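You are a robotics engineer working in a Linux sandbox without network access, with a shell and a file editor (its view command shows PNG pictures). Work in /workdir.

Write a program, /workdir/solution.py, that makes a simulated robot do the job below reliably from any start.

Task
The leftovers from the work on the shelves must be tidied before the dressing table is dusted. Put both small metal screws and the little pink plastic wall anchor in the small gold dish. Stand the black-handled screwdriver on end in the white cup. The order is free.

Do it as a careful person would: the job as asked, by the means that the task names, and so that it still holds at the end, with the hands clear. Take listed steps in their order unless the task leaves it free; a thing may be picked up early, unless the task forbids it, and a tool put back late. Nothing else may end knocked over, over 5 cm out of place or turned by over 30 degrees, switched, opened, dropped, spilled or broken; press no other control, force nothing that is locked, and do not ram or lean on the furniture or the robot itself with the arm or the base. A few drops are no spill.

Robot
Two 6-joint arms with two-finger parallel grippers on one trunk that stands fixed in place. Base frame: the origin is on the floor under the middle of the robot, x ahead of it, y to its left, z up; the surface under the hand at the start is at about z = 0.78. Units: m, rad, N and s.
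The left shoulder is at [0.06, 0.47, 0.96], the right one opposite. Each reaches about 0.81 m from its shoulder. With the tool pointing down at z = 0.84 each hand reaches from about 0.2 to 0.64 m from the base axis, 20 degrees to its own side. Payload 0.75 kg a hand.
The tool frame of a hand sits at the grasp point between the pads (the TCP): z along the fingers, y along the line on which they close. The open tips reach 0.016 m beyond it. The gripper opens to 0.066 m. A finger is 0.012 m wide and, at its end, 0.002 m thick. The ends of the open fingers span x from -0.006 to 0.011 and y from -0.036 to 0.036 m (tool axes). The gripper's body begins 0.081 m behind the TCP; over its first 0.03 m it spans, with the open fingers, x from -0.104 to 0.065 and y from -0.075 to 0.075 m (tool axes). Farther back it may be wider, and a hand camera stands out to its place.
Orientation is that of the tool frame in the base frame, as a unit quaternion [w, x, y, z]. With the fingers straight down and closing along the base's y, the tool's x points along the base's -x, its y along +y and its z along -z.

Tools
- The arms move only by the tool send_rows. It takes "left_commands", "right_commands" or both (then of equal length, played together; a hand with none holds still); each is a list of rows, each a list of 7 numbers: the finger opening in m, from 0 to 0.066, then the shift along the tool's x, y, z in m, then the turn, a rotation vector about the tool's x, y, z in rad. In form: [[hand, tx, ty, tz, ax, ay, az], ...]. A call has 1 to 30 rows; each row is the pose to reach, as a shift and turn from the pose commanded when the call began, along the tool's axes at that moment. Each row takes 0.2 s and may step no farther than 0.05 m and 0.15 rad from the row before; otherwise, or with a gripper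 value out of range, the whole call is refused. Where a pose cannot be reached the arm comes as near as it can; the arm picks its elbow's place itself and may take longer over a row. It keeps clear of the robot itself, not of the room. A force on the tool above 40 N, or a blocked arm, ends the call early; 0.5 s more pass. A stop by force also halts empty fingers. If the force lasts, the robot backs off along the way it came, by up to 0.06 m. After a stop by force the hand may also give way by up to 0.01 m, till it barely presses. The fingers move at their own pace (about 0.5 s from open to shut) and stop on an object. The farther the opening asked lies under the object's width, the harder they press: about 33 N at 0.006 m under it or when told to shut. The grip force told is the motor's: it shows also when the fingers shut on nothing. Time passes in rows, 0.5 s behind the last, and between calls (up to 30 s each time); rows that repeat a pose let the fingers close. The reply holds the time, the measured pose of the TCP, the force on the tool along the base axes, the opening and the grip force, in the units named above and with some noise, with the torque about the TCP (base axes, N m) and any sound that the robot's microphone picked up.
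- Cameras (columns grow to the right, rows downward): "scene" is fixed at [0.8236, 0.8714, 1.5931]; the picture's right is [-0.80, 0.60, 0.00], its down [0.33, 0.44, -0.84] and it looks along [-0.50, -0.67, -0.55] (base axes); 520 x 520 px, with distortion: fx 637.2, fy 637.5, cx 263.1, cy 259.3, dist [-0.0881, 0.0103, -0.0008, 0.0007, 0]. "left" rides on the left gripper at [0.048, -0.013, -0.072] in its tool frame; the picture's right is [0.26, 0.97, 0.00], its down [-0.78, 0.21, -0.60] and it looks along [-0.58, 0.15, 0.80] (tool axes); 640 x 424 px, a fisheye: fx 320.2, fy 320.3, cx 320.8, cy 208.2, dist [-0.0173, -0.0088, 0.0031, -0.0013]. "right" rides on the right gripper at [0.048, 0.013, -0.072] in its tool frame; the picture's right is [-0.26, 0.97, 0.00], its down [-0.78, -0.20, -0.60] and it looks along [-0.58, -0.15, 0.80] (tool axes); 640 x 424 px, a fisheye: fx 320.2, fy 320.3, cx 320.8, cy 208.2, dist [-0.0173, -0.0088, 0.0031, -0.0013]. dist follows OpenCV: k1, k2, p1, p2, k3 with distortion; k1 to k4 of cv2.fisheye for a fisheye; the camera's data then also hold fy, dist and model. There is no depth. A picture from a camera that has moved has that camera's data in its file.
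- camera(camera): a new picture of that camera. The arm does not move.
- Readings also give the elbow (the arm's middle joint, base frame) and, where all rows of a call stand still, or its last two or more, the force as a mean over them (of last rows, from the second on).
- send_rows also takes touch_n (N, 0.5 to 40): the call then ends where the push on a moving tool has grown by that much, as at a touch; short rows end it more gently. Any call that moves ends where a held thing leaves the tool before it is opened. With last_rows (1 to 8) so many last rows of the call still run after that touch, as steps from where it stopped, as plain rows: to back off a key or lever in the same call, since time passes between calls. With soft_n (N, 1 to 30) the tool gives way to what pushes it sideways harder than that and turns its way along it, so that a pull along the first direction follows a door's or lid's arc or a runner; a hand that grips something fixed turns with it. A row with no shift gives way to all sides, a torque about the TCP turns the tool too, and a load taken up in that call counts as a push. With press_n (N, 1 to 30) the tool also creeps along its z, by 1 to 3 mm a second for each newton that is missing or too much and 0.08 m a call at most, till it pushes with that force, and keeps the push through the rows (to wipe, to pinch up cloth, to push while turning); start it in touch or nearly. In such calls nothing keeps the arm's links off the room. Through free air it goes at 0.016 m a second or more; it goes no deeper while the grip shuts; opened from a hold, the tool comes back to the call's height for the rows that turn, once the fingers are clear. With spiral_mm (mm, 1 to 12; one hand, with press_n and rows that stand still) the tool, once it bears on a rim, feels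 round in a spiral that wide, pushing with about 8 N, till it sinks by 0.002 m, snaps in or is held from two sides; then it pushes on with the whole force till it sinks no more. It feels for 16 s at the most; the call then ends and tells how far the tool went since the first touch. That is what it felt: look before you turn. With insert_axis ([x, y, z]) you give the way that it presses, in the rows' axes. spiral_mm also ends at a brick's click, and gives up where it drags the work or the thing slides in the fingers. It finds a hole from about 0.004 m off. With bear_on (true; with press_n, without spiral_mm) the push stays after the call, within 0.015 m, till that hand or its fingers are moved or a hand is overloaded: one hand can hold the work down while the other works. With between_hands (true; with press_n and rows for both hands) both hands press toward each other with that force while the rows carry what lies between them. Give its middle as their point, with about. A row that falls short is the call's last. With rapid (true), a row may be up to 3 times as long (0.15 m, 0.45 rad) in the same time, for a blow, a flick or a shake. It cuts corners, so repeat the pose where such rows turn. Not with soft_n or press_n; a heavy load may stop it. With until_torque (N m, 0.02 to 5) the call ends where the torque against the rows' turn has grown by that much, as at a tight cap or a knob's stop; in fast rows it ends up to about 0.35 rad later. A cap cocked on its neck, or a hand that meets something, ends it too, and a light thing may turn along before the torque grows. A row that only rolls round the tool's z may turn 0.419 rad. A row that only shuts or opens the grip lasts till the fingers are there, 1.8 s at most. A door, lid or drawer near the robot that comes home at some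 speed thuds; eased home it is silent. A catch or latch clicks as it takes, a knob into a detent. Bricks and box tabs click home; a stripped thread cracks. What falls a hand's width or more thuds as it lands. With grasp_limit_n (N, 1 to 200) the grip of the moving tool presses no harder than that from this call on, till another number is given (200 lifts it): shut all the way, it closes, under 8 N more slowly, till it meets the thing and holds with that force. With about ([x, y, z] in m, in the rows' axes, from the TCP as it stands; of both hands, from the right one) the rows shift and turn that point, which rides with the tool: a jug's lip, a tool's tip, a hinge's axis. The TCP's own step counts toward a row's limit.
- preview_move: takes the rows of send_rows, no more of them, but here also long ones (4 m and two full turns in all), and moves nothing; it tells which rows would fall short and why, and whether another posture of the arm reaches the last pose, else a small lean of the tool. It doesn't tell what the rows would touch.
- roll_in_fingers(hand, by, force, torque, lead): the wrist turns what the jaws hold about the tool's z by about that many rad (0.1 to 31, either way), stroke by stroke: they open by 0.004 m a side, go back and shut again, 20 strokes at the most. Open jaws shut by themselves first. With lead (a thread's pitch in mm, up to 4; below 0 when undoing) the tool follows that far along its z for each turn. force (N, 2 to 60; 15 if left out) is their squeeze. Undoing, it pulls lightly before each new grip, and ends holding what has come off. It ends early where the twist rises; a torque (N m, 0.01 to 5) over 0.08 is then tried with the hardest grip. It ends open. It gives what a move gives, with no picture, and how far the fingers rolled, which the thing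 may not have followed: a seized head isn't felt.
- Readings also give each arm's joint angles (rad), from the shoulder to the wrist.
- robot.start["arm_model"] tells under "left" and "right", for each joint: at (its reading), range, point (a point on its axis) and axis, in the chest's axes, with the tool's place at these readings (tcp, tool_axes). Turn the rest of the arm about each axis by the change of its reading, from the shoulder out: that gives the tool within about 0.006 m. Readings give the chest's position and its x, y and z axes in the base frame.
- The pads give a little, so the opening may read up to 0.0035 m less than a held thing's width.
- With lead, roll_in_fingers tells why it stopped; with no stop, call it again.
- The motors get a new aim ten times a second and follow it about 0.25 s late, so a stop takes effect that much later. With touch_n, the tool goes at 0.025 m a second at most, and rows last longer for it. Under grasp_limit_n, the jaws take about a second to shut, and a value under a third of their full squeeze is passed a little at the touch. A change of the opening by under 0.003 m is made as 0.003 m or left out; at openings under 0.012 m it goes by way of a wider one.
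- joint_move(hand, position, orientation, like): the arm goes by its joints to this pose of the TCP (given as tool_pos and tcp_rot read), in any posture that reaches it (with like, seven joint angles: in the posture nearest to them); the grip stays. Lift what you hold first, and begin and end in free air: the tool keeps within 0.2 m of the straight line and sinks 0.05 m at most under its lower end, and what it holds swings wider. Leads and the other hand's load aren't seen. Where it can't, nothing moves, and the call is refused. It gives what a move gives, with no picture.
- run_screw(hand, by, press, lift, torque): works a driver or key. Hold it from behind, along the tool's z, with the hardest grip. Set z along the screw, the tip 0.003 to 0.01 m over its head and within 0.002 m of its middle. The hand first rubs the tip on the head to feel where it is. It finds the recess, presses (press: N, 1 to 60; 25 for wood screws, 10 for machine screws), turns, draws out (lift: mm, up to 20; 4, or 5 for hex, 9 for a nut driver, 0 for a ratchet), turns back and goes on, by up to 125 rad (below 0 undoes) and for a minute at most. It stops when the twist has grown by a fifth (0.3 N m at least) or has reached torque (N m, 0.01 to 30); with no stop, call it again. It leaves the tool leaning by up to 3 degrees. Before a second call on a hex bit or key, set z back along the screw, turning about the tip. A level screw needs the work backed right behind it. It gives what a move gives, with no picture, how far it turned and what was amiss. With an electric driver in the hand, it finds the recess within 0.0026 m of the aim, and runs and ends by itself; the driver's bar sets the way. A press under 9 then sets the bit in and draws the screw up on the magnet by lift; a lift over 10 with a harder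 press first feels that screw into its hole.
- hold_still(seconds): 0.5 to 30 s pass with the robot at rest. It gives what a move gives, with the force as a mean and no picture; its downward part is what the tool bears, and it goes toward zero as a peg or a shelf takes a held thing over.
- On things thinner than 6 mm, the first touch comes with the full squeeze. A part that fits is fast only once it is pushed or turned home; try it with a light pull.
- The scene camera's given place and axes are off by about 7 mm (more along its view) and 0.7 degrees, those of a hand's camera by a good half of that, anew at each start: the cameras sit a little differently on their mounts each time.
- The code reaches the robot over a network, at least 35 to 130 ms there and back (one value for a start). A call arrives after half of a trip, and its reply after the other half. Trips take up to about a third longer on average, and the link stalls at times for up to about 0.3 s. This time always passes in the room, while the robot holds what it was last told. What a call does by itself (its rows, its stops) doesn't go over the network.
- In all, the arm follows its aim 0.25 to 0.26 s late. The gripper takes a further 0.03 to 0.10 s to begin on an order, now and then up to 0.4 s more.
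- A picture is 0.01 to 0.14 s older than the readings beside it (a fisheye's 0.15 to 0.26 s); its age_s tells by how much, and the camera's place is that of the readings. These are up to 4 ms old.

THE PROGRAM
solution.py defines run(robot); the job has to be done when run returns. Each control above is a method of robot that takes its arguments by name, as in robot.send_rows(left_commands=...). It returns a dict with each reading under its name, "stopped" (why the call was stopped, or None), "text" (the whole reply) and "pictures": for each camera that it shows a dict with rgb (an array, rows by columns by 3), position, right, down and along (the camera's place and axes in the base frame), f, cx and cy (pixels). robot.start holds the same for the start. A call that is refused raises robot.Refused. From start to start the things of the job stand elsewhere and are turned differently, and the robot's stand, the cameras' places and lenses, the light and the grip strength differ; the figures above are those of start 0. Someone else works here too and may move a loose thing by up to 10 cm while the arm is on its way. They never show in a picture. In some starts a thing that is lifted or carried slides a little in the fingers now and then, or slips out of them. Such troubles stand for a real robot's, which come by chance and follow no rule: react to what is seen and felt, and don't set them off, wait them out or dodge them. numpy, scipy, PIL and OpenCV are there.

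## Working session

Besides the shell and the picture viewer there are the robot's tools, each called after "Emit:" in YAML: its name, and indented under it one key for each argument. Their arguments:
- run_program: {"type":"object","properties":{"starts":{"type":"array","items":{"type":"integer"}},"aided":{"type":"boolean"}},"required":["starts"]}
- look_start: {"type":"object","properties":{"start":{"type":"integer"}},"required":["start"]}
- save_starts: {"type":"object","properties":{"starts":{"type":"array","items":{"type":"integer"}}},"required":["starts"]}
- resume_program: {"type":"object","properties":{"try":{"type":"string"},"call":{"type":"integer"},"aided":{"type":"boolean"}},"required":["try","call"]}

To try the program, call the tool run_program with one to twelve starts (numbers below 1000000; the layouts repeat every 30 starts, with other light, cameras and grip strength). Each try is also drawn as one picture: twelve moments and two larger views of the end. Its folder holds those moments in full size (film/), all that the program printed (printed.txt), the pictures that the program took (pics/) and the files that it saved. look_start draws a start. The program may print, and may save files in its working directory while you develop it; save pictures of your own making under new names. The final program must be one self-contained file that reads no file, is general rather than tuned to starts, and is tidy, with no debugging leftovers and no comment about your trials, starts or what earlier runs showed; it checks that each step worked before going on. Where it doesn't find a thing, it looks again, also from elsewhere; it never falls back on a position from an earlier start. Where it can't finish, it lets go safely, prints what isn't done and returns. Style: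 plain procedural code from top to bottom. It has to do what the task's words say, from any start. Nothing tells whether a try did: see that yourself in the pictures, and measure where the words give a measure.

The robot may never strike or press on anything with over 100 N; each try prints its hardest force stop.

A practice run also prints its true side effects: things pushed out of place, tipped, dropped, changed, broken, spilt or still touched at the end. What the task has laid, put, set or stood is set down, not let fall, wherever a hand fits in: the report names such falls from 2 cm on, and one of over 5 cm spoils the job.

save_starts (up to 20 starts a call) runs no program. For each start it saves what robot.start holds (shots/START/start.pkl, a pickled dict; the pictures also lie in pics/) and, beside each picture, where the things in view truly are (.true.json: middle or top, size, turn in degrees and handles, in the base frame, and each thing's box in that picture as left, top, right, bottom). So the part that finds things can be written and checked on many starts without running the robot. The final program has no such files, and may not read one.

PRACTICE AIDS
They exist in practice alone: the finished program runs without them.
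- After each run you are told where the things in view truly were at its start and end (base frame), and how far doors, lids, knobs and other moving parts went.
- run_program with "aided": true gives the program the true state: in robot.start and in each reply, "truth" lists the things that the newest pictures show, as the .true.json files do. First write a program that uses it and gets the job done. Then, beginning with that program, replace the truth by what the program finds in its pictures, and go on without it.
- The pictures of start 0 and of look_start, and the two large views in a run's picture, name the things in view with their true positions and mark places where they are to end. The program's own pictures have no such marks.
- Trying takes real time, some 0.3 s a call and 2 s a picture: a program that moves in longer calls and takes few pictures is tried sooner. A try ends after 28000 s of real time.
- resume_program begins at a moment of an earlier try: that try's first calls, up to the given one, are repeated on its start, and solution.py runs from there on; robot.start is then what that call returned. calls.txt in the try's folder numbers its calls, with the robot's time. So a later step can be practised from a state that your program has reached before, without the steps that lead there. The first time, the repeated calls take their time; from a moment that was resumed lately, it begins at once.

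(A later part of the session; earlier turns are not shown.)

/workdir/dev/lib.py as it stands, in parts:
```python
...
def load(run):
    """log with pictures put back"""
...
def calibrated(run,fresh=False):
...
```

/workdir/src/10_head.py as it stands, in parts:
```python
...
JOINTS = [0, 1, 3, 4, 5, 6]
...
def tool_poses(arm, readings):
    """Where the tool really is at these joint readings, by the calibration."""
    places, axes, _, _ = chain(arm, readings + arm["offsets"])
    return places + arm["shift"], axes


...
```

```bash
cd /workdir && cat src/70_job.py dev/rec.py dev/build.sh dev/brief.py dev/lib.py
```

```text
# ---------------------------------------------------------------- keeping track of the things

def known(world, kind):
    return [thing for thing in world["things"] if thing["kind"] == kind]


def forget(world, thing):
    world["things"] = [one for one in world["things"] if one is not thing]


def see_all(view, area=AREA):
    return [one for see in (see_dish, see_cup, see_driver, see_parts) for one in see(view, area)]


def plausible(world, found, things):
    """Whether a thing can be where it seems: within reach, and not on clutter or other things."""
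    place = found["place"]
    if min(np.linalg.norm((place - arm["points"][0])[:2]) for arm in world["arms"].values()) > 0.76:
        return False
    if "room" in world:
        size = 0.0 if found["kind"] in GOAL else 0.025
        foot = at_height(place, 0.004)
        if ndimage.map_coordinates(world["room"], cell_of(foot[None]), order=1)[0] < size:
            return False
    elif found["kind"] == "driver":
        tops = top_at(world, place + np.outer(np.linspace(-0.03, 0.02, 9), heading(found["yaw"])))
        if place[0] > EDGE_STRIP + 0.03 and np.mean((tops > 0.01) & (tops < 0.045)) < 0.7:
            return False
    return all(distance_to(one, at_height(place, 0.006)) > 0.002 for one in things
               if one["kind"] not in PART_LENGTH and one["kind"] != found["kind"])


def take_stock(world, views):
    """Replace what is known of the things by what at least two of these views show."""
    found = gather([one for view in views for one in see_all(view)])
    things = []
    for kind, count in COUNT.items():
        seen = [one for one in found if one["kind"] == kind and len(one["sightings"]) > 1
                and plausible(world, one, things)][:count]
        if kind in GOAL:
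            world["done"][kind] = min(world["done"][kind], count - len(seen))
        elif known(world, kind):
            before = known(world, kind)[0]
            before["place"] = (seen or [before])[0]["place"]
            seen = [before]
        things += seen
    world["things"] = things
    note("stock", [(t["kind"], len(t["sightings"]), np.round(t["place"][:2], 3).tolist()) for t in things])


def follow(world, view, target):
    """Bring the target's place up to date from one view, and that of anything that has moved.

    Returns how far the target is from where it was thought to be, or None if it is not seen.
    """
    moved = None
    found = [one for one in see_all(view, around(target["place"], 0.2))
             if plausible(world, one, world["things"])]
    pairs = [(np.linalg.norm(one["place"] - thing["place"]), index, number)
             for index, thing in enumerate(world["things"]) for number, one in enumerate(found)
             if one["kind"] == thing["kind"]]
    while pairs:
        distance, index, number = min(pairs)
        pairs = [pair for pair in pairs if pair[1] != index and pair[2] != number]
        thing, one = world["things"][index], found[number]
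        if thing is target:
            moved = distance + 0.02 * abs(np.sin(one["yaw"] - thing["yaw"]))
        if thing is target or distance > 0.015:
            note("follow", thing["kind"], thing is target, one["place"], np.round((one["place"] + view["slack"] - thing["place"]) * 1000, 1), np.degrees(one["yaw"] - thing["yaw"]).round(1))
            reverse = thing["kind"] in PART_LENGTH and np.cos(one["yaw"] - thing["yaw"]) < 0
            thing["place"] = one["place"] + view["slack"] * [1, 1, 0]
            thing["yaw"] = one["yaw"] + np.pi * reverse
    if moved is None:
        note("not seen", target["kind"], [(one["kind"], one["place"].round(3)) for one in found])
    return moved


def look_for(world, hand, thing, distance=0.24):
    """Look at a thing from above, from up to three sides. Returns the view that shows it."""
    views = []
    for _ in range(3):
        goal = plan_view(world, hand, thing["place"], distance, views)
        opening = None if len(world["arms"][hand]["load"]) else OPEN
        if goal is None or not travel(world, hand, goal, opening, 0.02):
            return None
        views.append(look(world, hand))
        if follow(world, views[-1], thing) is not None:
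            return views[-1]
        distance += 0.04


def survey(world):
    """Pictures of the whole table by one hand after the other, turned differently each time."""
    twist = (0.0, 0.6, -0.6)[world["surveys"] % 3]
    world["surveys"] += 1
    views = []
    for hand in HANDS:
        rest(world, other(hand))
        for entry in SURVEY:
            if travel(world, hand, listed_pose(world, hand, entry, twist), OPEN, 0.03):
                views.append(take_picture(world, hand))
    return views


def get_ready(world):
    """Calibrate the arms, find the things and map the clutter. Returns whether that worked."""
    views = survey(world)
    if not calibrate(world, views):
        views += survey(world)
        if not calibrate(world, views):
            return False
    level(world, views)
    world["tops"] = carve(views)
    take_stock(world, views)
    if len(world["things"]) < sum(COUNT.values()):
        take_stock(world, views + [develop(world, view) for view in survey(world)])
    map_clutter(world)
    return True


# ---------------------------------------------------------------- picking and setting down

def holding(world, hand):
    arm = world["arms"][hand]
    return len(arm["load"]) > 0 and world["readings"][hand + "_width"] > arm["least_width"]


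def lift(world, hand, rise):
    arm, now = world["arms"][hand], joints(world, hand)
    goal = raised(arm, now, pose(world, hand)[0][2] - TABLE + rise)
    return goal is not None and drive(world, hand, goal, 0.015)


def let_go(world, hand, extra):
    """Open the fingers by a little more than the load is wide."""
    world["arms"][hand]["load"] = NO_LOAD
    set_opening(world, hand, min(world["readings"][hand + "_width"] + extra, OPEN))


def note_drop(world, hand, thing):
    """Reckon with the load lying on the table right under the hand."""
    arm = world["arms"][hand]
    place, axes = pose(world, hand)
    way = axes @ load_way(arm)
    middle = arm["load"][:8].mean(axis=0)
    thing["place"] = at_height(place + axes @ middle, thing["place"][2] - TABLE)
    thing["yaw"] = np.arctan2(way[1], way[0])
    world["things"].append(thing)


def hover_over(world, hand, thing, least):
    """Come just short of a grasp with the thing in sight. Returns the grasp, or None."""
    confirmed = False
    for _ in range(5):
        plan = plan_grasp(world, hand, thing, least)
        if plan is None or not travel(world, hand, plan[1], plan[0][-1]):
            return None
        moved = follow(world, look(world, hand), thing)
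        if moved is None and not confirmed:
            confirmed = look_for(world, hand, thing) is not None
            if not confirmed:
                forget(world, thing)
                return None
        elif moved is None or moved < 0.007:
            return plan[0]


def pick(world, hand, thing, least):
    """Take the thing off the table. Returns whether the fingers have shut on it."""
    arm = world["arms"][hand]
    grasp = hover_over(world, hand, thing, least)
    if grasp is None:
        return False
    place, axes = grasp_poses(thing, *grasp)
    if (go_straight(world, hand, place - 0.025 * axes[:, 2], axes, 0.002)
            and go_straight(world, hand, place + 0.007 * UP, axes, 0.0015)
            and lower_to_touch(world, hand, place, axes, place[2] - 0.012)):
        here, axes = pose(world, hand)
        note("at grasp", np.round((here - place) * 1000, 1))
        set_opening(world, hand, 0.0)
        note("closed", world["readings"][hand + "_width"], world["readings"][hand + "_grasp_force"])
        if thing["kind"] == "driver":
            arm["least_width"], span = 0.014, np.linspace(-HANDLE_LENGTH / 2, DRIVER_AHEAD, 15)
        else:
            arm["least_width"], span = 0.0008, np.linspace(-0.5, 0.5, 4) * PART_LENGTH[thing["kind"]]
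        line = thing["place"] + np.outer(span, heading(thing["yaw"])) + UP * (here[2] - place[2])
        arm["load"] = (line - here) @ axes * [1, 0, 1]
        if holding(world, hand):
            forget(world, thing)
            arm["shift"] = arm["shift"] - UP * np.clip(here[2] - place[2], -0.005, 0.005)
            lift(world, hand, 0.03)
            return True
        let_go(world, hand, grasp[-1])
    lift(world, hand, 0.05)
    return False


def put_in_dish(world, hand, dish):
    """Set the held part down in the dish. Returns whether it was let go there."""
    arm = world["arms"][hand]
    confirmed = False
    for _ in range(5):
        plan = plan_dish(world, hand, dish)
        if plan is None or not travel(world, hand, plan[0]) or not holding(world, hand):
            return False
        moved = follow(world, look(world, hand), dish)
        if moved is None and not confirmed:
            confirmed = look_for(world, hand, dish) is not None
            if not confirmed:
                return False
        elif moved is None or moved < 0.012:
            break
    else:
        return False
    _, offset, axes = plan
    place = dish["place"] + offset
    if not go_straight(world, hand, place + 0.006 * UP, axes, 0.002):
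        return False
    lower_to_touch(world, hand, place, axes, place[2], yielding=True)
    if not holding(world, hand):
        return False
    dish["contents"].append((offset + arm["load"][[0, -1]] @ axes.T) * [1, 1, 0])
    let_go(world, hand, 0.008)
    lift(world, hand, 0.055)
    return True


def stand_in_cup(world, hand, cup):
    """Lower the held screwdriver, tip first, to the cup's floor. Returns whether it was let go."""
    watcher = other(hand)
    for _ in range(4):
        plan = plan_cup(world, hand, cup)
        if plan is None or not travel(world, hand, plan[0]) or not holding(world, hand):
            return False
        follow(world, look(world, hand), cup)
        break
    _, above, below, axes = plan
    place = cup["place"] + below
    entered = (go_straight(world, hand, cup["place"] + (above + below) / 2, axes, 0.003)
               and go_straight(world, hand, place + 0.012 * UP, axes, 0.003))
    if entered:
        lower_to_touch(world, hand, place, axes, place[2] - 0.004, yielding=True)
    if not entered and holding(world, hand):
        lift(world, hand, 0.12)
        return False
    note("in cup", np.round((pose(world, hand)[0] - place) * 1000, 1))
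    cup["contents"].append("driver")
    let_go(world, hand, 0.025)
    go_straight(world, hand, pose(world, hand)[0] - 0.06 * axes[:, 2], axes, 0.01)
    lift(world, hand, 0.05)
    return True


def lay_down(world, hand, receiver):
    """Bring the load down onto a free spot of the table, or failing that right where it is."""
    plan = plan_free_spot(world, hand, receiver)
    if plan is None or not travel(world, hand, plan[0]):
        place, axes = pose(world, hand)
        lowest = resting_on(at_height(place, 0.0), axes,
                            np.vstack([finger_points(0.0), world["arms"][hand]["load"]]), TIP)[2]
        plan = None, np.r_[place[:2], lowest], axes
    _, place, axes = plan
    if holding(world, hand) and go_straight(world, hand, place + 0.01 * UP, axes, 0.002):
        lower_to_touch(world, hand, place, axes, place[2] - 0.008, yielding=True)


# ---------------------------------------------------------------- the job

def nearer_hand(world, thing):
    return min(HANDS, key=lambda hand: np.linalg.norm(thing["place"] - world["arms"][hand]["points"][0]))


def check_goal(world, hand, kind):
    """Look into the dish or the cup and count what has arrived there."""
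    vessel = known(world, GOAL[kind])[0]
    view = look_for(world, hand, vessel, 0.2)
    if view is None:
        return
    counts = count_in_dish(view, vessel) if kind != "driver" else {kind: int(shows_handle(view, vessel))}
    for one, count in counts.items():
        world["done"][one] = max(world["done"][one], min(count, COUNT[one] - len(known(world, one))))
    if kind == "driver":
        vessel["contents"] = [kind] * world["done"][kind]


def next_job(world):
    """The thing to move next, the hand that takes it, and the least room that its grasp has.

    Roomy grasps go first, and those by the hand that also reaches the dish or the cup.
    """
    waiting = [thing for thing in world["things"]
               if thing["kind"] in GOAL and known(world, GOAL[thing["kind"]])]
    waiting.sort(key=lambda thing: (thing["tries"] // 2, thing["kind"] == "driver"))
    for least, direct in ((0.006, True), (0.002, True), (0.002, False), (-0.002, True), (-0.002, False)):
        for thing in waiting:
            hand = nearer_hand(world, known(world, GOAL[thing["kind"]])[0])
            hand = hand if direct else other(hand)
            if plan_grasp(world, hand, thing, least):
                return thing, hand, min(least, 0.002)


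def move_thing(world, thing, hand, least):
    """One try at bringing a thing to its goal, or else to where the other hand can take it."""
    kind, vessel = thing["kind"], known(world, GOAL[thing["kind"]])[0]
    thing["tries"] += 1
    note("====", kind, hand)
    if not rest(world, other(hand)) or not pick(world, hand, thing, least):
        return
    deliver = stand_in_cup if kind == "driver" else put_in_dish
    for _ in range(2):
        if holding(world, hand) and deliver(world, hand, vessel):
            check_goal(world, hand, kind)
            return
    if holding(world, hand):
        lay_down(world, hand, nearer_hand(world, vessel))
    note("dropped or laid", holding(world, hand), pose(world, hand)[0])
    note_drop(world, hand, thing)
    let_go(world, hand, 0.016)
    lift(world, hand, 0.05)
    if look_for(world, hand, thing, 0.28) is None:
        forget(world, thing)
        check_goal(world, hand, kind)


def left_to_do(world):
    return [kind for kind in GOAL if world["done"][kind] < COUNT[kind]]


def run(robot):
    world = {"robot": robot, "readings": robot.start, "things": [], "surveys": 0,
             "done": dict.fromkeys(GOAL, 0),
             "arms": {hand: new_arm(robot.start, hand) for hand in HANDS}}
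    ready = get_ready(world)
    for _ in range(24):
        if not ready or not left_to_do(world):
            break
        job = next_job(world)
        if job:
            move_thing(world, *job)
        elif world["surveys"] < 5:
            take_stock(world, [develop(world, view) for view in survey(world)])
            for kind in left_to_do(world):
                if known(world, GOAL[kind]) and not known(world, kind):
                    hand = nearer_hand(world, known(world, GOAL[kind])[0])
                    if rest(world, other(hand)):
                        check_goal(world, hand, kind)
        else:
            break
    for hand in HANDS:
        rest(world, hand)
    for kind in left_to_do(world):
        print(f"Not done: {COUNT[kind] - world['done'][kind]} x {kind} not seen in the {GOAL[kind]}.")


# ================= development recorder
import pickle as _pickle, time as _time, traceback as _tb
_LOG = []
def note(*a):
    _LOG.append(('note', a))
    with open('notes.txt', 'a') as f:
        print(len([1 for e in _LOG if e[0] not in ('note',)]) - 1, *[np.round(x, 4) if isinstance(x, (np.ndarray, float)) else x for x in a], file=f)
class _Rec:
    def __init__(self, robot):
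        self._r = robot; self.start = robot.start; self.Refused = robot.Refused
        self._keep('start', {}, robot.start)
    def _keep(self, name, kw, r):
        r = dict(r); r['pictures'] = {c: {k: v for k, v in p.items() if k != 'rgb'} for c, p in r.get('pictures', {}).items()}
        _LOG.append((name, kw, r))
    def __getattr__(self, name):
        def call(**kw):
            r = getattr(self._r, name)(**kw); self._keep(name, kw, r)
            if r.get('stopped'): note('STOPPED', name, r['stopped'])
            return r
        return call
_run = run
def run(robot):
    t = _time.process_time()
    try:
        _run(_Rec(robot))
    except Exception:
        note(_tb.format_exc()); raise
    finally:
        note('cpu', _time.process_time() - t)
        _pickle.dump(_LOG, open('log.pkl', 'wb'))
cd /workdir; cat src/*.py dev/rec.py > solution.py; python -m py_compile solution.py; rm -rf __pycache__
import sys,glob,re
for pat in sys.argv[1:]:
  for d in sorted(glob.glob('/workdir/runs/'+pat+'*')):
    out=[]
    for l in open(d+'/notes.txt'):
        l=l.strip();w=l.split(' ',2)
        if len(w)<2: out.append(l);continue
        k=w[1]
        if k in('route','choice','dish','cup') and 'area' not in l:
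            if k=='route' and float(l.split()[4])<-0.004: out.append(l[:60])
            continue
        if k=='settled':
            if float(l.split()[-1])>5: out.append(l)
            continue
        if k in('touch','no','calibrated','cpu'): continue
        if k=='grasp':
            g=re.sub(r'\s+',' ',w[2].split(' ',2)[2])
            if not out or not out[-1].endswith(g): out.append('g'+g)
            continue
        if k=='follow':
            e=[float(x) for x in re.findall(r'\[([^\]]*)\]',l)[1].split()]
            if max(map(abs,e))>6: out.append(f'{w[0]} MOVED {l.split()[2]} {l.split()[3]} {e[:2]}')
            continue
        if k=='stock': out.append(w[0]+' stock '+' '.join(a[0]+b for a,b in re.findall(r"\('(\w+)', (\d+)",l)));continue
        if k=='====': out.append('\n  '+l);continue
        if k=='at': out.append('dz'+l.split()[-1].strip(']') if l[-2]!=' ' else l);continue
        if k=='closed': out.append('w'+w[2].split()[0]);continue
        out.append(re.sub(r'\s+',' ',l)[:170])
    print(d.split('/')[-1],' | '.join(out),open(d+'/printed.txt').read()[:300].strip())
import sys,pickle,time,glob,json,os,numpy as np
exec(''.join(open(f).read() for f in sorted(glob.glob('/workdir/src/*.py'))))
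np.set_printoptions(precision=1,suppress=True,linewidth=190)
def note(*a): print('   #',*[np.round(x,4).tolist() if isinstance(x,(np.ndarray,float)) else x for x in a])
NAMES={'screw':'wood screw','anchor':'wall anchor','driver':'screwdriver','dish':'gilt dish','cup':'brush cup'}
def load(run):
    """log with pictures put back"""
    L=[e for e in pickle.load(open(f'/workdir/runs/{run}/log.pkl','rb')) if e[0]!='note']
    files=[f for f in sorted(glob.glob(f'/workdir/runs/{run}/pics/*.png'),key=lambda f:int(os.path.basename(f).split('_')[0])) if not os.path.basename(f).startswith('000')]
    k=0
    for n,kw,r in L[1:]:
        if n=='camera':
            p=r['pictures'][kw['camera']];assert kw['camera'] in files[k]
            p['rgb']=cv2.imread(files[k])[...,::-1].copy();p['file']=files[k];k+=1
    return L
def views_of(L):
    V=[]
    for i,(n,kw,r) in enumerate(L):
        if 'left_tool_pos' in r: last=r
        if n=='camera':
            h=kw['camera'];p=r['pictures'][h]
            V.append(dict(hand=h,picture=p,call=i,joints=np.array(last[h+'_joint angles'])[JOINTS],opening=last[h+'_width'],read_place=np.array(p['position']),read_axes=Rotation.from_matrix(np.array([p['right'],p['down'],p['along']]).T).as_matrix()))
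    return V
def truth_of(run):
    k=int(run.split('start')[1])%30;T={}
    for c in ['scene','left','right']:
        for t in json.load(open(f'/workdir/shots/{k}/pics/000_{c}.true.json'))['things']:
            T.setdefault((t['name'],tuple(t['centre'])),t)
    return list(T.values())
def calibrated(run,fresh=False):
    L=load(run);V=views_of(L);f=f'/workdir/runs/{run}/arms.pkl'
    w={'arms':{h:new_arm(L[0][2],h) for h in HANDS},'readings':[r for n,k,r in L if 'left_tool_pos' in r][-1]}
    if os.path.exists(f) and not fresh:
        w['arms']=pickle.load(open(f,'rb'))
    else:
        w['miss']=calibrate(w,V[:16]);level(w,V[:16]);pickle.dump(w['arms'],open(f,'wb'))
    for v in V: develop(w,v)
    return w,V,L
```

```bash
cd /workdir && cat > dev/off8.py <<'EOF'
exec(open('/workdir/dev/lib.py').read())
run=sys.argv[1]
w,V,L=calibrated(run)
np.set_printoptions(precision=3,suppress=True,linewidth=200)
for spec in sys.argv[3:]:
    a,b=map(int,spec.split('-'))
    h=sys.argv[2]
    for i in range(a,b+1):
        n,kw,r=L[i]
        if n=='camera': print(i,'camera',r['pictures'][kw['camera']]['file'].split('/')[-1]);continue
        q=np.array(r[h+'_joint angles'])[JOINTS]
        p,ax=tool_poses(w['arms'][h],q)
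        rows=kw.get(h+'_commands')
        print(i,n,'t',r['t'],'n',len(rows) if rows else None,'p',p[0],'q',q,'F',r[h+'_force'],'w',r[h+'_width'],r['stopped'] and r['stopped'][:60])
        if r['stopped']: print(np.array(rows)); print(r['text'][:900])
    print()
EOF
python dev/off8.py 009_start63 left 50-56 72-75 207-213
```

```text
   # calibrated 1254 [[-2.0, -3.0, 2.0, -6.0, 28.0, -12.0], [-11.0, -7.0, -1.0, 51.0, 19.0, 12.0]]
50 camera 060_right.png
51 send_rows t 81.8 n None p [0.241 0.426 1.083] q [ 0.23  -0.557  2.004  0.023  1.679  0.234] F [1.8, -1.2, 0.7] w 0.0659 None
52 send_rows t 86.2 n 18 p [0.512 0.05  0.904] q [0.691 1.007 0.475 0.194 1.466 2.367] F [-26.7, 21.9, -4.6] w 0.021 None
53 send_rows t 87.3 n 2 p [0.509 0.05  0.91 ] q [0.691 0.958 0.555 0.209 1.421 2.365] F [-27.6, 23.6, -4.7] w 0.021 stopped in row 2 (left hand): the force on the tool passed i
[[ 0.021  0.004  0.    -0.016  0.014  0.015  0.008]
 [ 0.021  0.008  0.003 -0.032  0.03   0.045  0.006]]
t: 87.3
left_tool_pos: [0.5112, 0.0429, 0.909]
left_tcp_rot: [0.1, 0.738, -0.659, 0.107]
left_force: [-27.6, 23.6, -4.7]
left_ft_torque: [-0.23, -0.34, 0.1]
left_width: 0.021
left_grasp_force: 0.1
left_joint angles: [0.691, 0.958, 0.0, 0.555, 0.209, 1.421, 2.365]
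left_elbow: [0.2751, 0.291, 1.0841]
right_tool_pos: [0.253, -0.4249, 1.0807]
right_tcp_rot: [0.016, -0.009, 1.0, -0.011]
right_force: [-2.9, -0.2, -4.2]
right_ft_torque: [0.01, -0.36, -0.02]
right_width: 0.0659
right_grasp_force: 0.1
right_joint angles: [0.26, -0.546, 0.0, 2.007, -0.03, 1.656, 0.237]
right_elbow: [-0.0412, -0.497, 1.2469]
left joints allow a turn about the tool's z of: [5.411, -0.698]
chest position: [0.0, -0.0002, 0.9599]
chest axes: [[1.0, 0.0, 0.0], [0.0, 1.0, 0.0], [0.0, 0.0, 1.0]]
stops so far: 1, the hardest at 40 N
stopped in row 2 (left hand): the force on the tool passed its limit at 40 N (the readings 
54 send_rows t 88.6 n 2 p [0.509 0.049 0.901] q [0.691 1.016 0.469 0.208 1.478 2.372] F [-26.3, 21.7, -4.3] w 0.021 None
55 send_rows t 89.5 n 2 p [0.509 0.05  0.914] q [0.693 0.955 0.546 0.199 1.428 2.375] F [30.4, -25.7, 3.7] w 0.021 None
56 send_rows t 91.0 n 2 p [0.51  0.05  0.917] q [0.691 0.953 0.541 0.204 1.431 2.37 ] F [12.4, -10.0, 3.4] w 0.021 None

72 send_rows t 107.9 n 2 p [0.515 0.032 0.814] q [0.705 1.073 0.656 0.227 1.171 2.293] F [-27.2, 23.3, 0.7] w 0.021 None
73 send_rows t 109.1 n 3 p [0.511 0.036 0.797] q [0.705 1.094 0.667 0.223 1.169 2.299] F [-1.4, 0.3, 12.4] w 0.0214 None
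74 send_rows t 110.0 n 2 p [0.51  0.038 0.799] q [0.707 1.093 0.661 0.213 1.19  2.307] F [-8.3, 7.8, 0.8] w 0.021 None
75 send_rows t 111.6 n 5 p [0.503 0.042 0.825] q [0.709 1.061 0.632 0.206 1.286 2.327] F [-3.1, 3.0, -9.2] w 0.021 None

207 send_rows t 275.9 n None p [0.247 0.425 1.084] q [ 0.237 -0.553  2.     0.014  1.653  0.248] F [1.5, -0.2, 0.1] w 0.0657 None
208 send_rows t 280.2 n 17 p [0.509 0.048 0.905] q [0.693 0.991 0.504 0.206 1.449 2.339] F [-25.8, 22.1, -4.0] w 0.0208 None
209 send_rows t 281.4 n 2 p [0.509 0.051 0.91 ] q [0.691 0.977 0.515 0.202 1.452 2.347] F [-28.1, 23.6, -5.8] w 0.0208 stopped in row 2 (left hand): the force on the tool passed i
[[ 0.021  0.003 -0.001 -0.017  0.016  0.015  0.   ]
 [ 0.021  0.005 -0.    -0.032  0.031  0.033 -0.004]]
t: 281.4
left_tool_pos: [0.5119, 0.0437, 0.9098]
left_tcp_rot: [0.096, 0.731, -0.668, 0.102]
left_force: [-28.1, 23.6, -5.8]
left_ft_torque: [-0.37, -0.26, 0.05]
left_width: 0.0208
left_grasp_force: 0.2
left_joint angles: [0.691, 0.977, 0.0, 0.515, 0.202, 1.452, 2.347]
left_elbow: [0.2772, 0.2898, 1.0779]
right_tool_pos: [0.2517, -0.4274, 1.084]
right_tcp_rot: [0.019, -0.014, 1.0, -0.013]
right_force: [-1.9, 0.5, -0.4]
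right_ft_torque: [-0.12, -0.04, -0.03]
right_width: 0.0659
right_grasp_force: 0.0
right_joint angles: [0.253, -0.555, 0.0, 2.002, -0.033, 1.665, 0.223]
right_elbow: [-0.0441, -0.497, 1.246]
left joints allow a turn about the tool's z of: [5.411, -0.698]
chest position: [0.0, -0.0002, 0.9599]
chest axes: [[1.0, 0.0, 0.0], [0.0, 1.0, 0.0], [0.0, 0.0, 1.0]]
stops so far: 2, the hardest at 40 N
stopped in row 2 (left hand): the force on the tool passed its limit at 40 N (the r
210 send_rows t 282.6 n 2 p [0.508 0.05  0.897] q [0.693 1.042 0.429 0.202 1.508 2.36 ] F [-10.3, 8.3, -1.0] w 0.0208 None
211 send_rows t 283.5 n 2 p [0.509 0.047 0.923] q [0.693 0.941 0.546 0.211 1.421 2.339] F [28.9, -23.9, 3.9] w 0.0208 None
212 send_rows t 284.3 n 5 p [0.509 0.048 0.923] q [0.693 0.934 0.559 0.209 1.419 2.339] F [-8.5, 7.6, -1.8] w 0.0208 stopped in row 2 (left hand): the force on the tool passed i
[[ 0.021 -0.008  0.002  0.02  -0.023 -0.024 -0.007]
 [ 0.021 -0.013  0.002  0.036 -0.025 -0.026 -0.009]
 [ 0.021 -0.019  0.002  0.052 -0.026 -0.029 -0.011]
 [ 0.021 -0.026  0.003  0.068 -0.028 -0.032 -0.013]
 [ 0.021 -0.033  0.005  0.084 -0.028 -0.035 -0.015]]
t: 284.3
left_tool_pos: [0.5118, 0.0421, 0.9234]
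left_tcp_rot: [0.098, 0.728, -0.668, 0.119]
left_force: [-8.5, 7.6, -1.8]
left_ft_torque: [-0.16, -0.07, -0.01]
left_width: 0.0208
left_grasp_force: 0.1
left_joint angles: [0.693, 0.934, 0.0, 0.559, 0.209, 1.419, 2.339]
left_elbow: [0.273, 0.293, 1.0901]
right_tool_pos: [0.2517, -0.4274, 1.0839]
right_tcp_rot: [0.019, -0.013, 1.0, -0.013]
right_force: [-1.4, 0.8, -0.1]
right_ft_torque: [-0.1, -0.03, -0.02]
right_width: 0.0659
right_grasp_force: 0.2
right_joint angles: [0.253, -0.555, 0.0, 2.002, -0.033, 1.665, 0.223]
right_elbow: [-0.0441, -0.497, 1.246]
left joints allow a turn about the tool's z of: [5.411, -0.698]
chest position: [0.0, -0.0002, 0.9599]
chest axes: [[1.0, 0.0, 0.0], [0.0, 1.0, 0.0], [0.0, 0.0, 1.0]]
stops so far: 3, the hardest at 40 N
stopped in row 2 (left hand): the force on the tool passed its limit at 40 N (the read
213 send_rows t 286.1 n 5 p [0.508 0.051 0.84 ] q [0.689 0.981 0.742 0.22  1.223 2.297] F [7.9, -7.5, 4.8] w 0.0208 None
```

```bash
cd /workdir && cat > dev/off9.py <<'EOF'
import pickle,glob,numpy as np
R=[]
for f in glob.glob('/workdir/runs/0*/log.pkl'):
    for e in pickle.load(open(f,'rb')):
        if e[0]!='send_rows': continue
        n,kw,r=e
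        for h in('left','right'):
            if h+'_commands' in kw: R.append((r[h+'_joint angles'][3],np.hypot(*r[h+'_force'][:2]),np.linalg.norm(r[h+'_force']),r['stopped'] is not None))
R=np.array(R)
for a in np.arange(0.4,2.4,0.1):
    m=(R[:,0]>=a)&(R[:,0]<a+0.1)
    if m.any(): print(round(a,1),m.sum(),np.percentile(R[m,2],[50,90,100]).round(1),R[m,3].sum())
EOF
python dev/off9.py; cat dev/off6.py; ls runs; cat dev/layout.py | head -30
```

```text
0.4 13 [31.3 34.7 35.5] 0.0
0.5 22 [31.8 37.1 40. ] 3.0
0.6 95 [24.7 36.  39.7] 0.0
0.7 98 [13.3 31.5 36.9] 0.0
0.8 31 [18.9 31.3 34.2] 0.0
0.9 44 [13.2 27.5 29.6] 0.0
1.0 114 [18.2 25.2 29.5] 0.0
1.1 140 [11.3 22.3 26. ] 0.0
1.2 113 [20.1 23.9 26.6] 0.0
1.3 32 [10.8 21.1 22.4] 0.0
1.4 108 [14.7 18.6 23.6] 0.0
1.5 75 [ 9.9 17.9 20.1] 0.0
1.6 74 [10.5 17.  19.1] 0.0
1.7 60 [ 7.5 14.7 19.5] 0.0
1.8 88 [12.8 15.6 18.5] 0.0
1.9 114 [11.2 15.3 25.3] 0.0
2.0 81 [11.2 13.1 14.9] 0.0
2.1 55 [ 8.3 14.  15.2] 0.0
2.2 19 [ 7.4 13.3 13.6] 0.0
exec(open('/workdir/dev/lib.py').read())
assert np.allclose(tool_axes(0.3,0.2,0.1),turn(UP*0.3)@np.diag([-1.,1,-1])@turn([0,-0.2,0])@turn([0.1,0,0]))
ims=[]
for run in sys.argv[1:]:
    w,V,L=calibrated(run);T=truth_of(run);t=time.time();print(run)
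    w['tops']=carve(V[:16])
    th=gather([o for v in V[:16] for f in(see_parts,see_driver,see_dish,see_cup) for o in f(v)])
    w['things']=[o for k,n in dict(screw=2,anchor=1,driver=1,dish=1,cup=1).items() for o in [x for x in th if x['kind']==k and x['place'][0]<0.62][:n]]
    map_clutter(w);print(time.time()-t)
    im=cv2.resize(cv2.applyColorMap((w['tops']*1750).astype(np.uint8)[::-1,::-1],cv2.COLORMAP_JET),None,fx=2,fy=2,interpolation=0);ims.append(im)
    for o in w['things'][:4]:
        t=time.time();h='right' if o['kind']=='driver' else 'left'
        g=plan_grasp(w,h,o,0.001)
        if g is None: print('  NONE',o['kind'],o['place']*1000);g=plan_grasp(w,other(h),o,0.001);continue
        p,R=grasp_poses(o,*g[0]);way=heading(o['yaw'])
        line=o['place']+np.outer(np.linspace(-0.046,0.132,12) if h=='right' else np.linspace(-0.018,0.018,4),way)
        w['arms'][h]['load']=(line-p)@R*[1,0,1];keep=w['things'];w['things']=[x for x in keep if x is not o]
        keep[4]['contents']=[]
        r=plan_cup(w,h,keep[5]) if h=='right' else plan_dish(w,h,keep[4])
        if r is None: print('  NO DELIVERY')
        w['things']=keep;w['arms'][h]['load']=NO_LOAD
while len(ims)%3: ims.append(0*ims[0])
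cv2.imwrite('view/m.png',np.vstack([np.hstack(ims[i:i+3]) for i in range(0,len(ims),3)]))
003_start0
004_start4
004_start5
004_start8
005_start4
005_start8
006_start14
007_start30
007_start35
007_start36
007_start55
007_start57
007_start59
008_start39
009_start60
009_start61
009_start62
009_start63
009_start64
009_start65
import json,pickle,sys,numpy as np,cv2
tiles=[]
for i in range(30):
    th={}
    for k in (i,i+30):
      if k>=40 or k!=i: continue
      for c in ['scene','left','right']:
        for t in json.load(open(f'shots/{k}/pics/000_{c}.true.json'))['things']:
            th.setdefault((t['name'],tuple(t['centre'])),[t,''])[1]+=c[0]
    im=np.full((220,330,3),255,np.uint8)
    P=lambda x,y:(int((0.42-y)*400),int((0.70-x)*400))
    for (n,c),(t,v) in th.items():
        if 'size' not in t or 'drawer' in n: continue
        col={'wood screw':(0,0,0),'gilt dish':(0,160,220),'wall anchor':(200,0,255),'screwdriver':(255,0,0),'brush cup':(0,150,0)}.get(n,(150,150,150))
        if n in('gilt dish','brush cup'):
            cv2.circle(im,P(*c[:2]),16,col,1);continue
        a=np.radians(t['yaw']);u=np.array([np.cos(a),np.sin(a)]);w=np.array([-u[1],u[0]])
        pts=[P(*(np.array(c[:2])+u*t['size'][0]/2*s1+w*t['size'][1]/2*s2)) for s1,s2 in((1,1),(1,-1),(-1,-1),(-1,1))]
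        cv2.polylines(im,[np.array(pts)],True,col,1)
        if n=='screwdriver': cv2.circle(im,P(*(np.array(c[:2])+u*0.089)),3,(0,0,255),-1)
    cv2.putText(im,str(i),(3,15),0,0.5,(0,0,0))
    cv2.line(im,P(0.2,0.42),P(0.2,-0.42),(200,200,200))
    cv2.line(im,P(0.2,0.0),P(0.7,0.0),(230,230,230))
    cv2.rectangle(im,(0,0),(329,219),(0,0,0))
    tiles.append(im)
cv2.imwrite('view/layouts.png',np.vstack([np.hstack(tiles[r*5:r*5+5]) for r in range(6)]))
ims=[cv2.resize(cv2.imread(f'shots/{i}/pics/000_scene.png'),(390,390),interpolation=cv2.INTER_AREA) for i in range(1,13)]
cv2.imwrite('view/scenes.png',np.vstack([np.hstack(ims[r*4:r*4+4]) for r in range(3)]))
```

```bash
cd /workdir && python - <<'EOF'
import json,numpy as np
for k in range(30):
    T={}
    for c in ['scene','left','right']:
        for t in json.load(open(f'/workdir/shots/{k}/pics/000_{c}.true.json'))['things']:
            T.setdefault((t['name'],tuple(t['centre'])),t)
    out=[]
    for (n,c),t in sorted(T.items()):
        if any(s in n for s in('screw','anchor','dish','cup')):
            dl=np.hypot(c[0]-0.06,c[1]-0.47);dr=np.hypot(c[0]-0.06,c[1]+0.47)
            out.append(f"{n.split()[-1][:7]}({c[0]:.2f},{c[1]:.2f}) L{dl:.2f} R{dr:.2f}")
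    print(k,' | '.join(out))
EOF
```

```text
0 cup(0.33,-0.09) L0.62 R0.47 | dish(0.38,0.29) L0.37 R0.82 | screwdr(0.28,0.06) L0.46 R0.57 | anchor(0.33,0.00) L0.54 R0.54 | screw(0.29,0.29) L0.29 R0.80 | screw(0.43,0.06) L0.56 R0.64
1 cup(0.43,-0.18) L0.74 R0.47 | dish(0.34,0.32) L0.32 R0.84 | screwdr(0.39,-0.05) L0.62 R0.53 | anchor(0.42,0.06) L0.54 R0.64 | screw(0.33,0.03) L0.51 R0.57 | screw(0.52,0.09) L0.60 R0.72
2 cup(0.28,-0.16) L0.67 R0.38 | dish(0.31,0.26) L0.33 R0.77 | screwdr(0.41,-0.12) L0.69 R0.49 | anchor(0.41,0.17) L0.46 R0.73 | screw(0.27,0.06) L0.46 R0.57 | screw(0.49,0.21) L0.50 R0.80
3 cup(0.42,-0.13) L0.70 R0.50 | dish(0.43,0.26) L0.42 R0.82 | screwdr(0.45,0.04) L0.58 R0.64 | anchor(0.34,0.00) L0.55 R0.55 | screw(0.35,0.07) L0.50 R0.61 | screw(0.52,0.03) L0.64 R0.67
4 cup(0.31,-0.24) L0.76 R0.34 | dish(0.43,0.26) L0.43 R0.82 | screwdr(0.41,-0.15) L0.72 R0.48 | anchor(0.36,0.01) L0.55 R0.56 | screw(0.29,0.06) L0.47 R0.58 | screw(0.43,-0.02) L0.61 R0.58
5 cup(0.42,-0.27) L0.82 R0.41 | dish(0.43,0.23) L0.44 R0.79 | screwdr(0.27,0.09) L0.44 R0.59 | anchor(0.33,-0.10) L0.63 R0.46 | screw(0.45,0.10) L0.54 R0.69 | screw(0.53,0.17) L0.56 R0.79
6 cup(0.48,-0.23) L0.81 R0.48 | dish(0.46,0.26) L0.45 R0.83 | screwdr(0.40,-0.11) L0.67 R0.50 | anchor(0.41,0.06) L0.54 R0.63 | screw(0.42,0.16) L0.47 R0.73 | screw(0.55,0.22) L0.55 R0.85
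7 cup(0.39,-0.28) L0.82 R0.38 | dish(0.38,0.30) L0.36 R0.84 | screwdr(0.44,0.08) L0.54 R0.67 | anchor(0.26,0.13) L0.40 R0.63 | screw(0.27,0.17) L0.37 R0.67 | screw(0.53,0.24) L0.53 R0.85
8 cup(0.48,-0.32) L0.90 R0.44 | dish(0.48,0.10) L0.56 R0.70 | screwdr(0.38,-0.08) L0.64 R0.50 | anchor(0.34,-0.03) L0.57 R0.52 | screw(0.40,0.01) L0.58 R0.58 | screw(0.44,-0.01) L0.61 R0.60
9 cup(0.29,-0.29) L0.79 R0.29 | dish(0.40,0.27) L0.39 R0.82 | screwdr(0.42,-0.15) L0.72 R0.48 | anchor(0.32,-0.07) L0.60 R0.47 | screw(0.38,0.16) L0.45 R0.70 | screw(0.42,0.18) L0.46 R0.75
10 cup(0.35,-0.29) L0.81 R0.34 | dish(0.28,0.26) L0.31 R0.76 | screwdr(0.40,-0.10) L0.66 R0.51 | anchor(0.26,0.04) L0.48 R0.55 | screw(0.37,0.03) L0.54 R0.59 | screw(0.48,0.13) L0.54 R0.74
11 cup(0.28,-0.20) L0.70 R0.35 | dish(0.41,0.22) L0.43 R0.77 | screwdr(0.35,0.01) L0.54 R0.57 | anchor(0.45,-0.06) L0.66 R0.57 | screw(0.44,0.07) L0.55 R0.66 | screw(0.48,0.02) L0.62 R0.64
12 cup(0.38,-0.17) L0.71 R0.44 | dish(0.30,0.22) L0.35 R0.74 | screwdr(0.43,0.07) L0.54 R0.65 | anchor(0.35,-0.04) L0.58 R0.52 | screw(0.30,0.09) L0.45 R0.61 | screw(0.49,0.07) L0.59 R0.70
13 cup(0.28,-0.20) L0.70 R0.35 | dish(0.32,0.29) L0.32 R0.81 | screwdr(0.36,-0.00) L0.56 R0.56 | anchor(0.30,0.12) L0.43 R0.64 | screw(0.29,0.16) L0.38 R0.67 | screw(0.50,0.10) L0.58 R0.72
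14 cup(0.38,-0.24) L0.78 R0.39 | dish(0.45,0.22) L0.46 R0.79 | screwdr(0.41,-0.05) L0.62 R0.54 | anchor(0.44,0.02) L0.59 R0.62 | screw(0.36,0.01) L0.55 R0.56 | screw(0.50,0.01) L0.63 R0.65
15 cup(0.31,-0.23) L0.74 R0.35 | dish(0.39,0.29) L0.38 R0.83 | screwdr(0.33,0.10) L0.46 R0.63 | anchor(0.37,-0.11) L0.65 R0.48 | screw(0.32,-0.06) L0.59 R0.49 | screw(0.47,0.15) L0.52 R0.74
16 cup(0.47,-0.23) L0.82 R0.48 | dish(0.41,0.26) L0.41 R0.81 | screwdr(0.45,-0.01) L0.62 R0.61 | anchor(0.41,-0.09) L0.66 R0.52 | screw(0.33,0.09) L0.47 R0.62 | screw(0.38,0.07) L0.51 R0.63
17 cup(0.41,-0.16) L0.72 R0.47 | dish(0.34,0.23) L0.37 R0.75 | screwdr(0.40,0.02) L0.57 R0.59 | anchor(0.29,-0.03) L0.55 R0.49 | screw(0.26,0.10) L0.42 R0.60 | screw(0.49,0.08) L0.58 R0.69
18 cup(0.34,-0.21) L0.74 R0.39 | dish(0.34,0.27) L0.34 R0.79 | screwdr(0.47,-0.17) L0.76 R0.51 | anchor(0.40,0.03) L0.55 R0.60 | screw(0.38,0.07) L0.51 R0.63 | screw(0.52,0.04) L0.63 R0.68
19 cup(0.40,-0.30) L0.84 R0.38 | dish(0.34,0.25) L0.36 R0.77 | screwdr(0.43,-0.11) L0.69 R0.52 | anchor(0.46,0.13) L0.53 R0.72 | screw(0.31,0.04) L0.50 R0.57 | screw(0.47,0.09) L0.56 R0.69
20 cup(0.26,-0.26) L0.76 R0.29 | dish(0.46,0.30) L0.44 R0.87 | screwdr(0.28,-0.05) L0.56 R0.48 | anchor(0.29,0.14) L0.40 R0.65 | screw(0.39,0.17) L0.45 R0.72 | screw(0.49,0.19) L0.51 R0.79
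21 cup(0.36,-0.07) L0.62 R0.50 | dish(0.29,0.29) L0.29 R0.79 | screwdr(0.47,-0.21) L0.79 R0.49 | anchor(0.44,0.06) L0.56 R0.65 | screw(0.28,0.12) L0.41 R0.63 | screw(0.49,0.24) L0.49 R0.83
22 cup(0.32,-0.12) L0.65 R0.44 | dish(0.38,0.32) L0.35 R0.85 | screwdr(0.46,-0.09) L0.69 R0.55 | anchor(0.28,-0.03) L0.54 R0.49 | screw(0.36,0.12) L0.46 R0.66 | screw(0.41,0.16) L0.47 R0.72
23 cup(0.35,-0.20) L0.73 R0.40 | dish(0.35,0.23) L0.38 R0.76 | screwdr(0.44,-0.01) L0.61 R0.60 | anchor(0.32,-0.06) L0.59 R0.49 | screw(0.32,0.11) L0.44 R0.64 | screw(0.47,0.10) L0.55 R0.70
24 cup(0.46,-0.24) L0.81 R0.46 | dish(0.27,0.28) L0.28 R0.78 | screwdr(0.37,0.06) L0.51 R0.61 | anchor(0.37,-0.07) L0.62 R0.51 | screw(0.30,0.17) L0.38 R0.68 | screw(0.50,0.26) L0.49 R0.85
25 cup(0.31,-0.20) L0.71 R0.37 | dish(0.44,0.25) L0.44 R0.82 | screwdr(0.41,-0.21) L0.77 R0.44 | anchor(0.49,-0.07) L0.69 R0.59 | screw(0.52,0.12) L0.58 R0.74 | screw(0.57,0.00) L0.69 R0.69
26 cup(0.44,-0.37) L0.93 R0.40 | dish(0.38,0.22) L0.41 R0.77 | screwdr(0.28,-0.13) L0.64 R0.40 | anchor(0.29,0.09) L0.44 R0.60 | screw(0.34,0.02) L0.53 R0.56 | screw(0.42,0.08) L0.53 R0.66
27 cup(0.43,-0.17) L0.74 R0.48 | dish(0.28,0.14) L0.40 R0.65 | screwdr(0.40,-0.04) L0.61 R0.55 | anchor(0.28,0.07) L0.46 R0.58 | screw(0.45,0.08) L0.55 R0.67 | screw(0.47,0.04) L0.60 R0.66
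28 cup(0.43,-0.23) L0.79 R0.45 | dish(0.34,0.28) L0.34 R0.80 | screwdr(0.49,-0.06) L0.68 R0.60 | anchor(0.39,-0.04) L0.61 R0.54 | screw(0.34,0.15) L0.42 R0.68 | screw(0.52,0.17) L0.55 R0.79
29 cup(0.38,-0.27) L0.81 R0.37 | dish(0.36,0.30) L0.34 R0.83 | screwdr(0.46,-0.05) L0.66 R0.58 | anchor(0.41,0.05) L0.55 R0.62 | screw(0.37,0.00) L0.56 R0.57 | screw(0.51,0.07) L0.60 R0.70
```

```bash
cd /workdir && python dev/brief.py 009 | cut -c1-900 | grep -v '^009' | grep -i driver | cut -c1-420; cat dev/mont.py; for r in 60 61 62 63 64 65; do ls runs/009_start$r/pics | grep right.png | tail -n +10 | head -4 | tr '\n' ' '; echo; done
```

```text
  149 ==== driver right | g[0. 0. 5.] -0.012 | dz-1.6 | w0.0224 | 181 not seen cup [] | 195 in cup [-1. 1.2 -2.6] | 197 route right 0.32 -0.012 [-0.0351  0.023 ] | 197 route right 0.32 -0.012 [-0.0351  0.117 ] | 219 settled left 1 5.5053 | 222 route right 0.32 -0.012 [-0.0343  0.116 ] | 222 route right 0.32 -0.012 [-0.0343  0.0642] | 222 route right 0.32 -0.012 [-0.0343  0.033 ] | 222 route right 0.32 -0.012 [-0.0343
  200 ==== driver right | g[ 0. -20. -5.] -0.004 | 227 at grasp [-0.6  1.5  0. ] | w0.0228 | 233 not seen cup [] | 246 in cup [ 0.1 -0.2 1. ] | 249 route right 0.32 -0.012 [-0.0216  0.0216] | 249 route right 0.32 -0.012 [-0.0216  0.1616] | 250 settled left 1 8.8734 | 272 settled left 1 6.0299 | 275 route right 0.32 -0.012 [-0.0183  0.116 ] | 275 route right 0.32 -0.012 [-0.0183  0.1117] | 275 route right 0.32 -0.012 
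  150 ==== driver right | g[ 0. 30. 0.] -0.012 | dz0.8 | w0.0228 | 175 not seen cup [] | 186 in cup [-0.5 0.1 -4.3] | 194 cup area 574 
  155 ==== driver right | g[0. 0. 9.] -0.004 | dz1.3 | w0.0225 | 183 MOVED screw False [-36.3, -205.2] | 198 in cup [ 0.2 0.3 -3.5] | 206 MOVED screw False [35.3, 203.6] | 206 cup area 545 | g[180. -16. 0.] 0.0 | 
  100 ==== screw left | g[190. 16. 0.] 0.0 | 105 not seen screw [('anchor', array([0.361, 0.006, 0.783]))] | 109 not seen screw [('driver', array([ 0.407, -0.109, 0.792])), ('anchor', array([0.361, 0.006, 0.783]))] | 112 MOVED screw True [47.8, -33.5] | g[ 30. -24. 5.] 0.0 | 117 not seen screw [] | dz-0.6 | w0.0 | g[0. 0. 0.] 0.0 | 
  169 ==== driver right | g[ 0. 25. 0.] -0.012 | dz1.3 | w0.0228 | 197 not seen cup [] | 208 in cup [ 0.2 -0. -3.9] | 213 settled right 0 11.6404 | 215 cup area 657 | g[ 30. -24. 5.] 0.0 | 
  172 ==== driver right | g[ 0. 30. 0.] -0.012 | 179 not seen driver [] | 181 settled right 1 5.2619 | g[ 0. 30. 0.] -0.012 | 188 not seen driver [] | dz2.8 | w0.0227 | 203 not seen cup [] | 217 in cup [ 0.4 -1.8 -2.5] | 222 settled right 0 19.9664 | 224 cup area 552 
import sys,cv2,numpy as np
def mont(files,out,cols=3,scale=1.0,crop=None):
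    ims=[]
    for f in files:
        im=cv2.imread(f)
        if crop: im=im[crop[1]:crop[3],crop[0]:crop[2]]
        im=cv2.resize(im,None,fx=scale,fy=scale,interpolation=cv2.INTER_AREA if scale<1 else cv2.INTER_CUBIC)
        cv2.putText(im,'/'.join(f.split('/')[-3::2])[:-4],(3,14),0,0.45,(0,200,0),1); ims.append(im)
    H=max(i.shape[0] for i in ims);W=max(i.shape[1] for i in ims)
    ims=[cv2.copyMakeBorder(i,0,H-i.shape[0],0,W-i.shape[1],cv2.BORDER_CONSTANT) for i in ims]
    while len(ims)%cols: ims.append(np.zeros_like(ims[0]))
    cv2.imwrite(out,np.vstack([np.hstack(ims[r:r+cols]) for r in range(0,len(ims),cols)]))
if __name__=='__main__':
    mont(sys.argv[4:],'view/'+sys.argv[1]+'.png',int(sys.argv[2]),float(sys.argv[3]))
186_right.png 211_right.png 
240_right.png 267_right.png 
186_right.png 205_right.png 225_right.png 
191_right.png 213_right.png 238_right.png 
206_right.png 228_right.png 248_right.png 
208_right.png 212_right.png 218_right.png 234_right.png 
```

```bash
cd /workdir && python dev/mont.py a 3 0.8 runs/009_start62/pics/{186,205,225}_right.png runs/009_start65/pics/{208,218,234}_right.png
```

```text
(no output)
```

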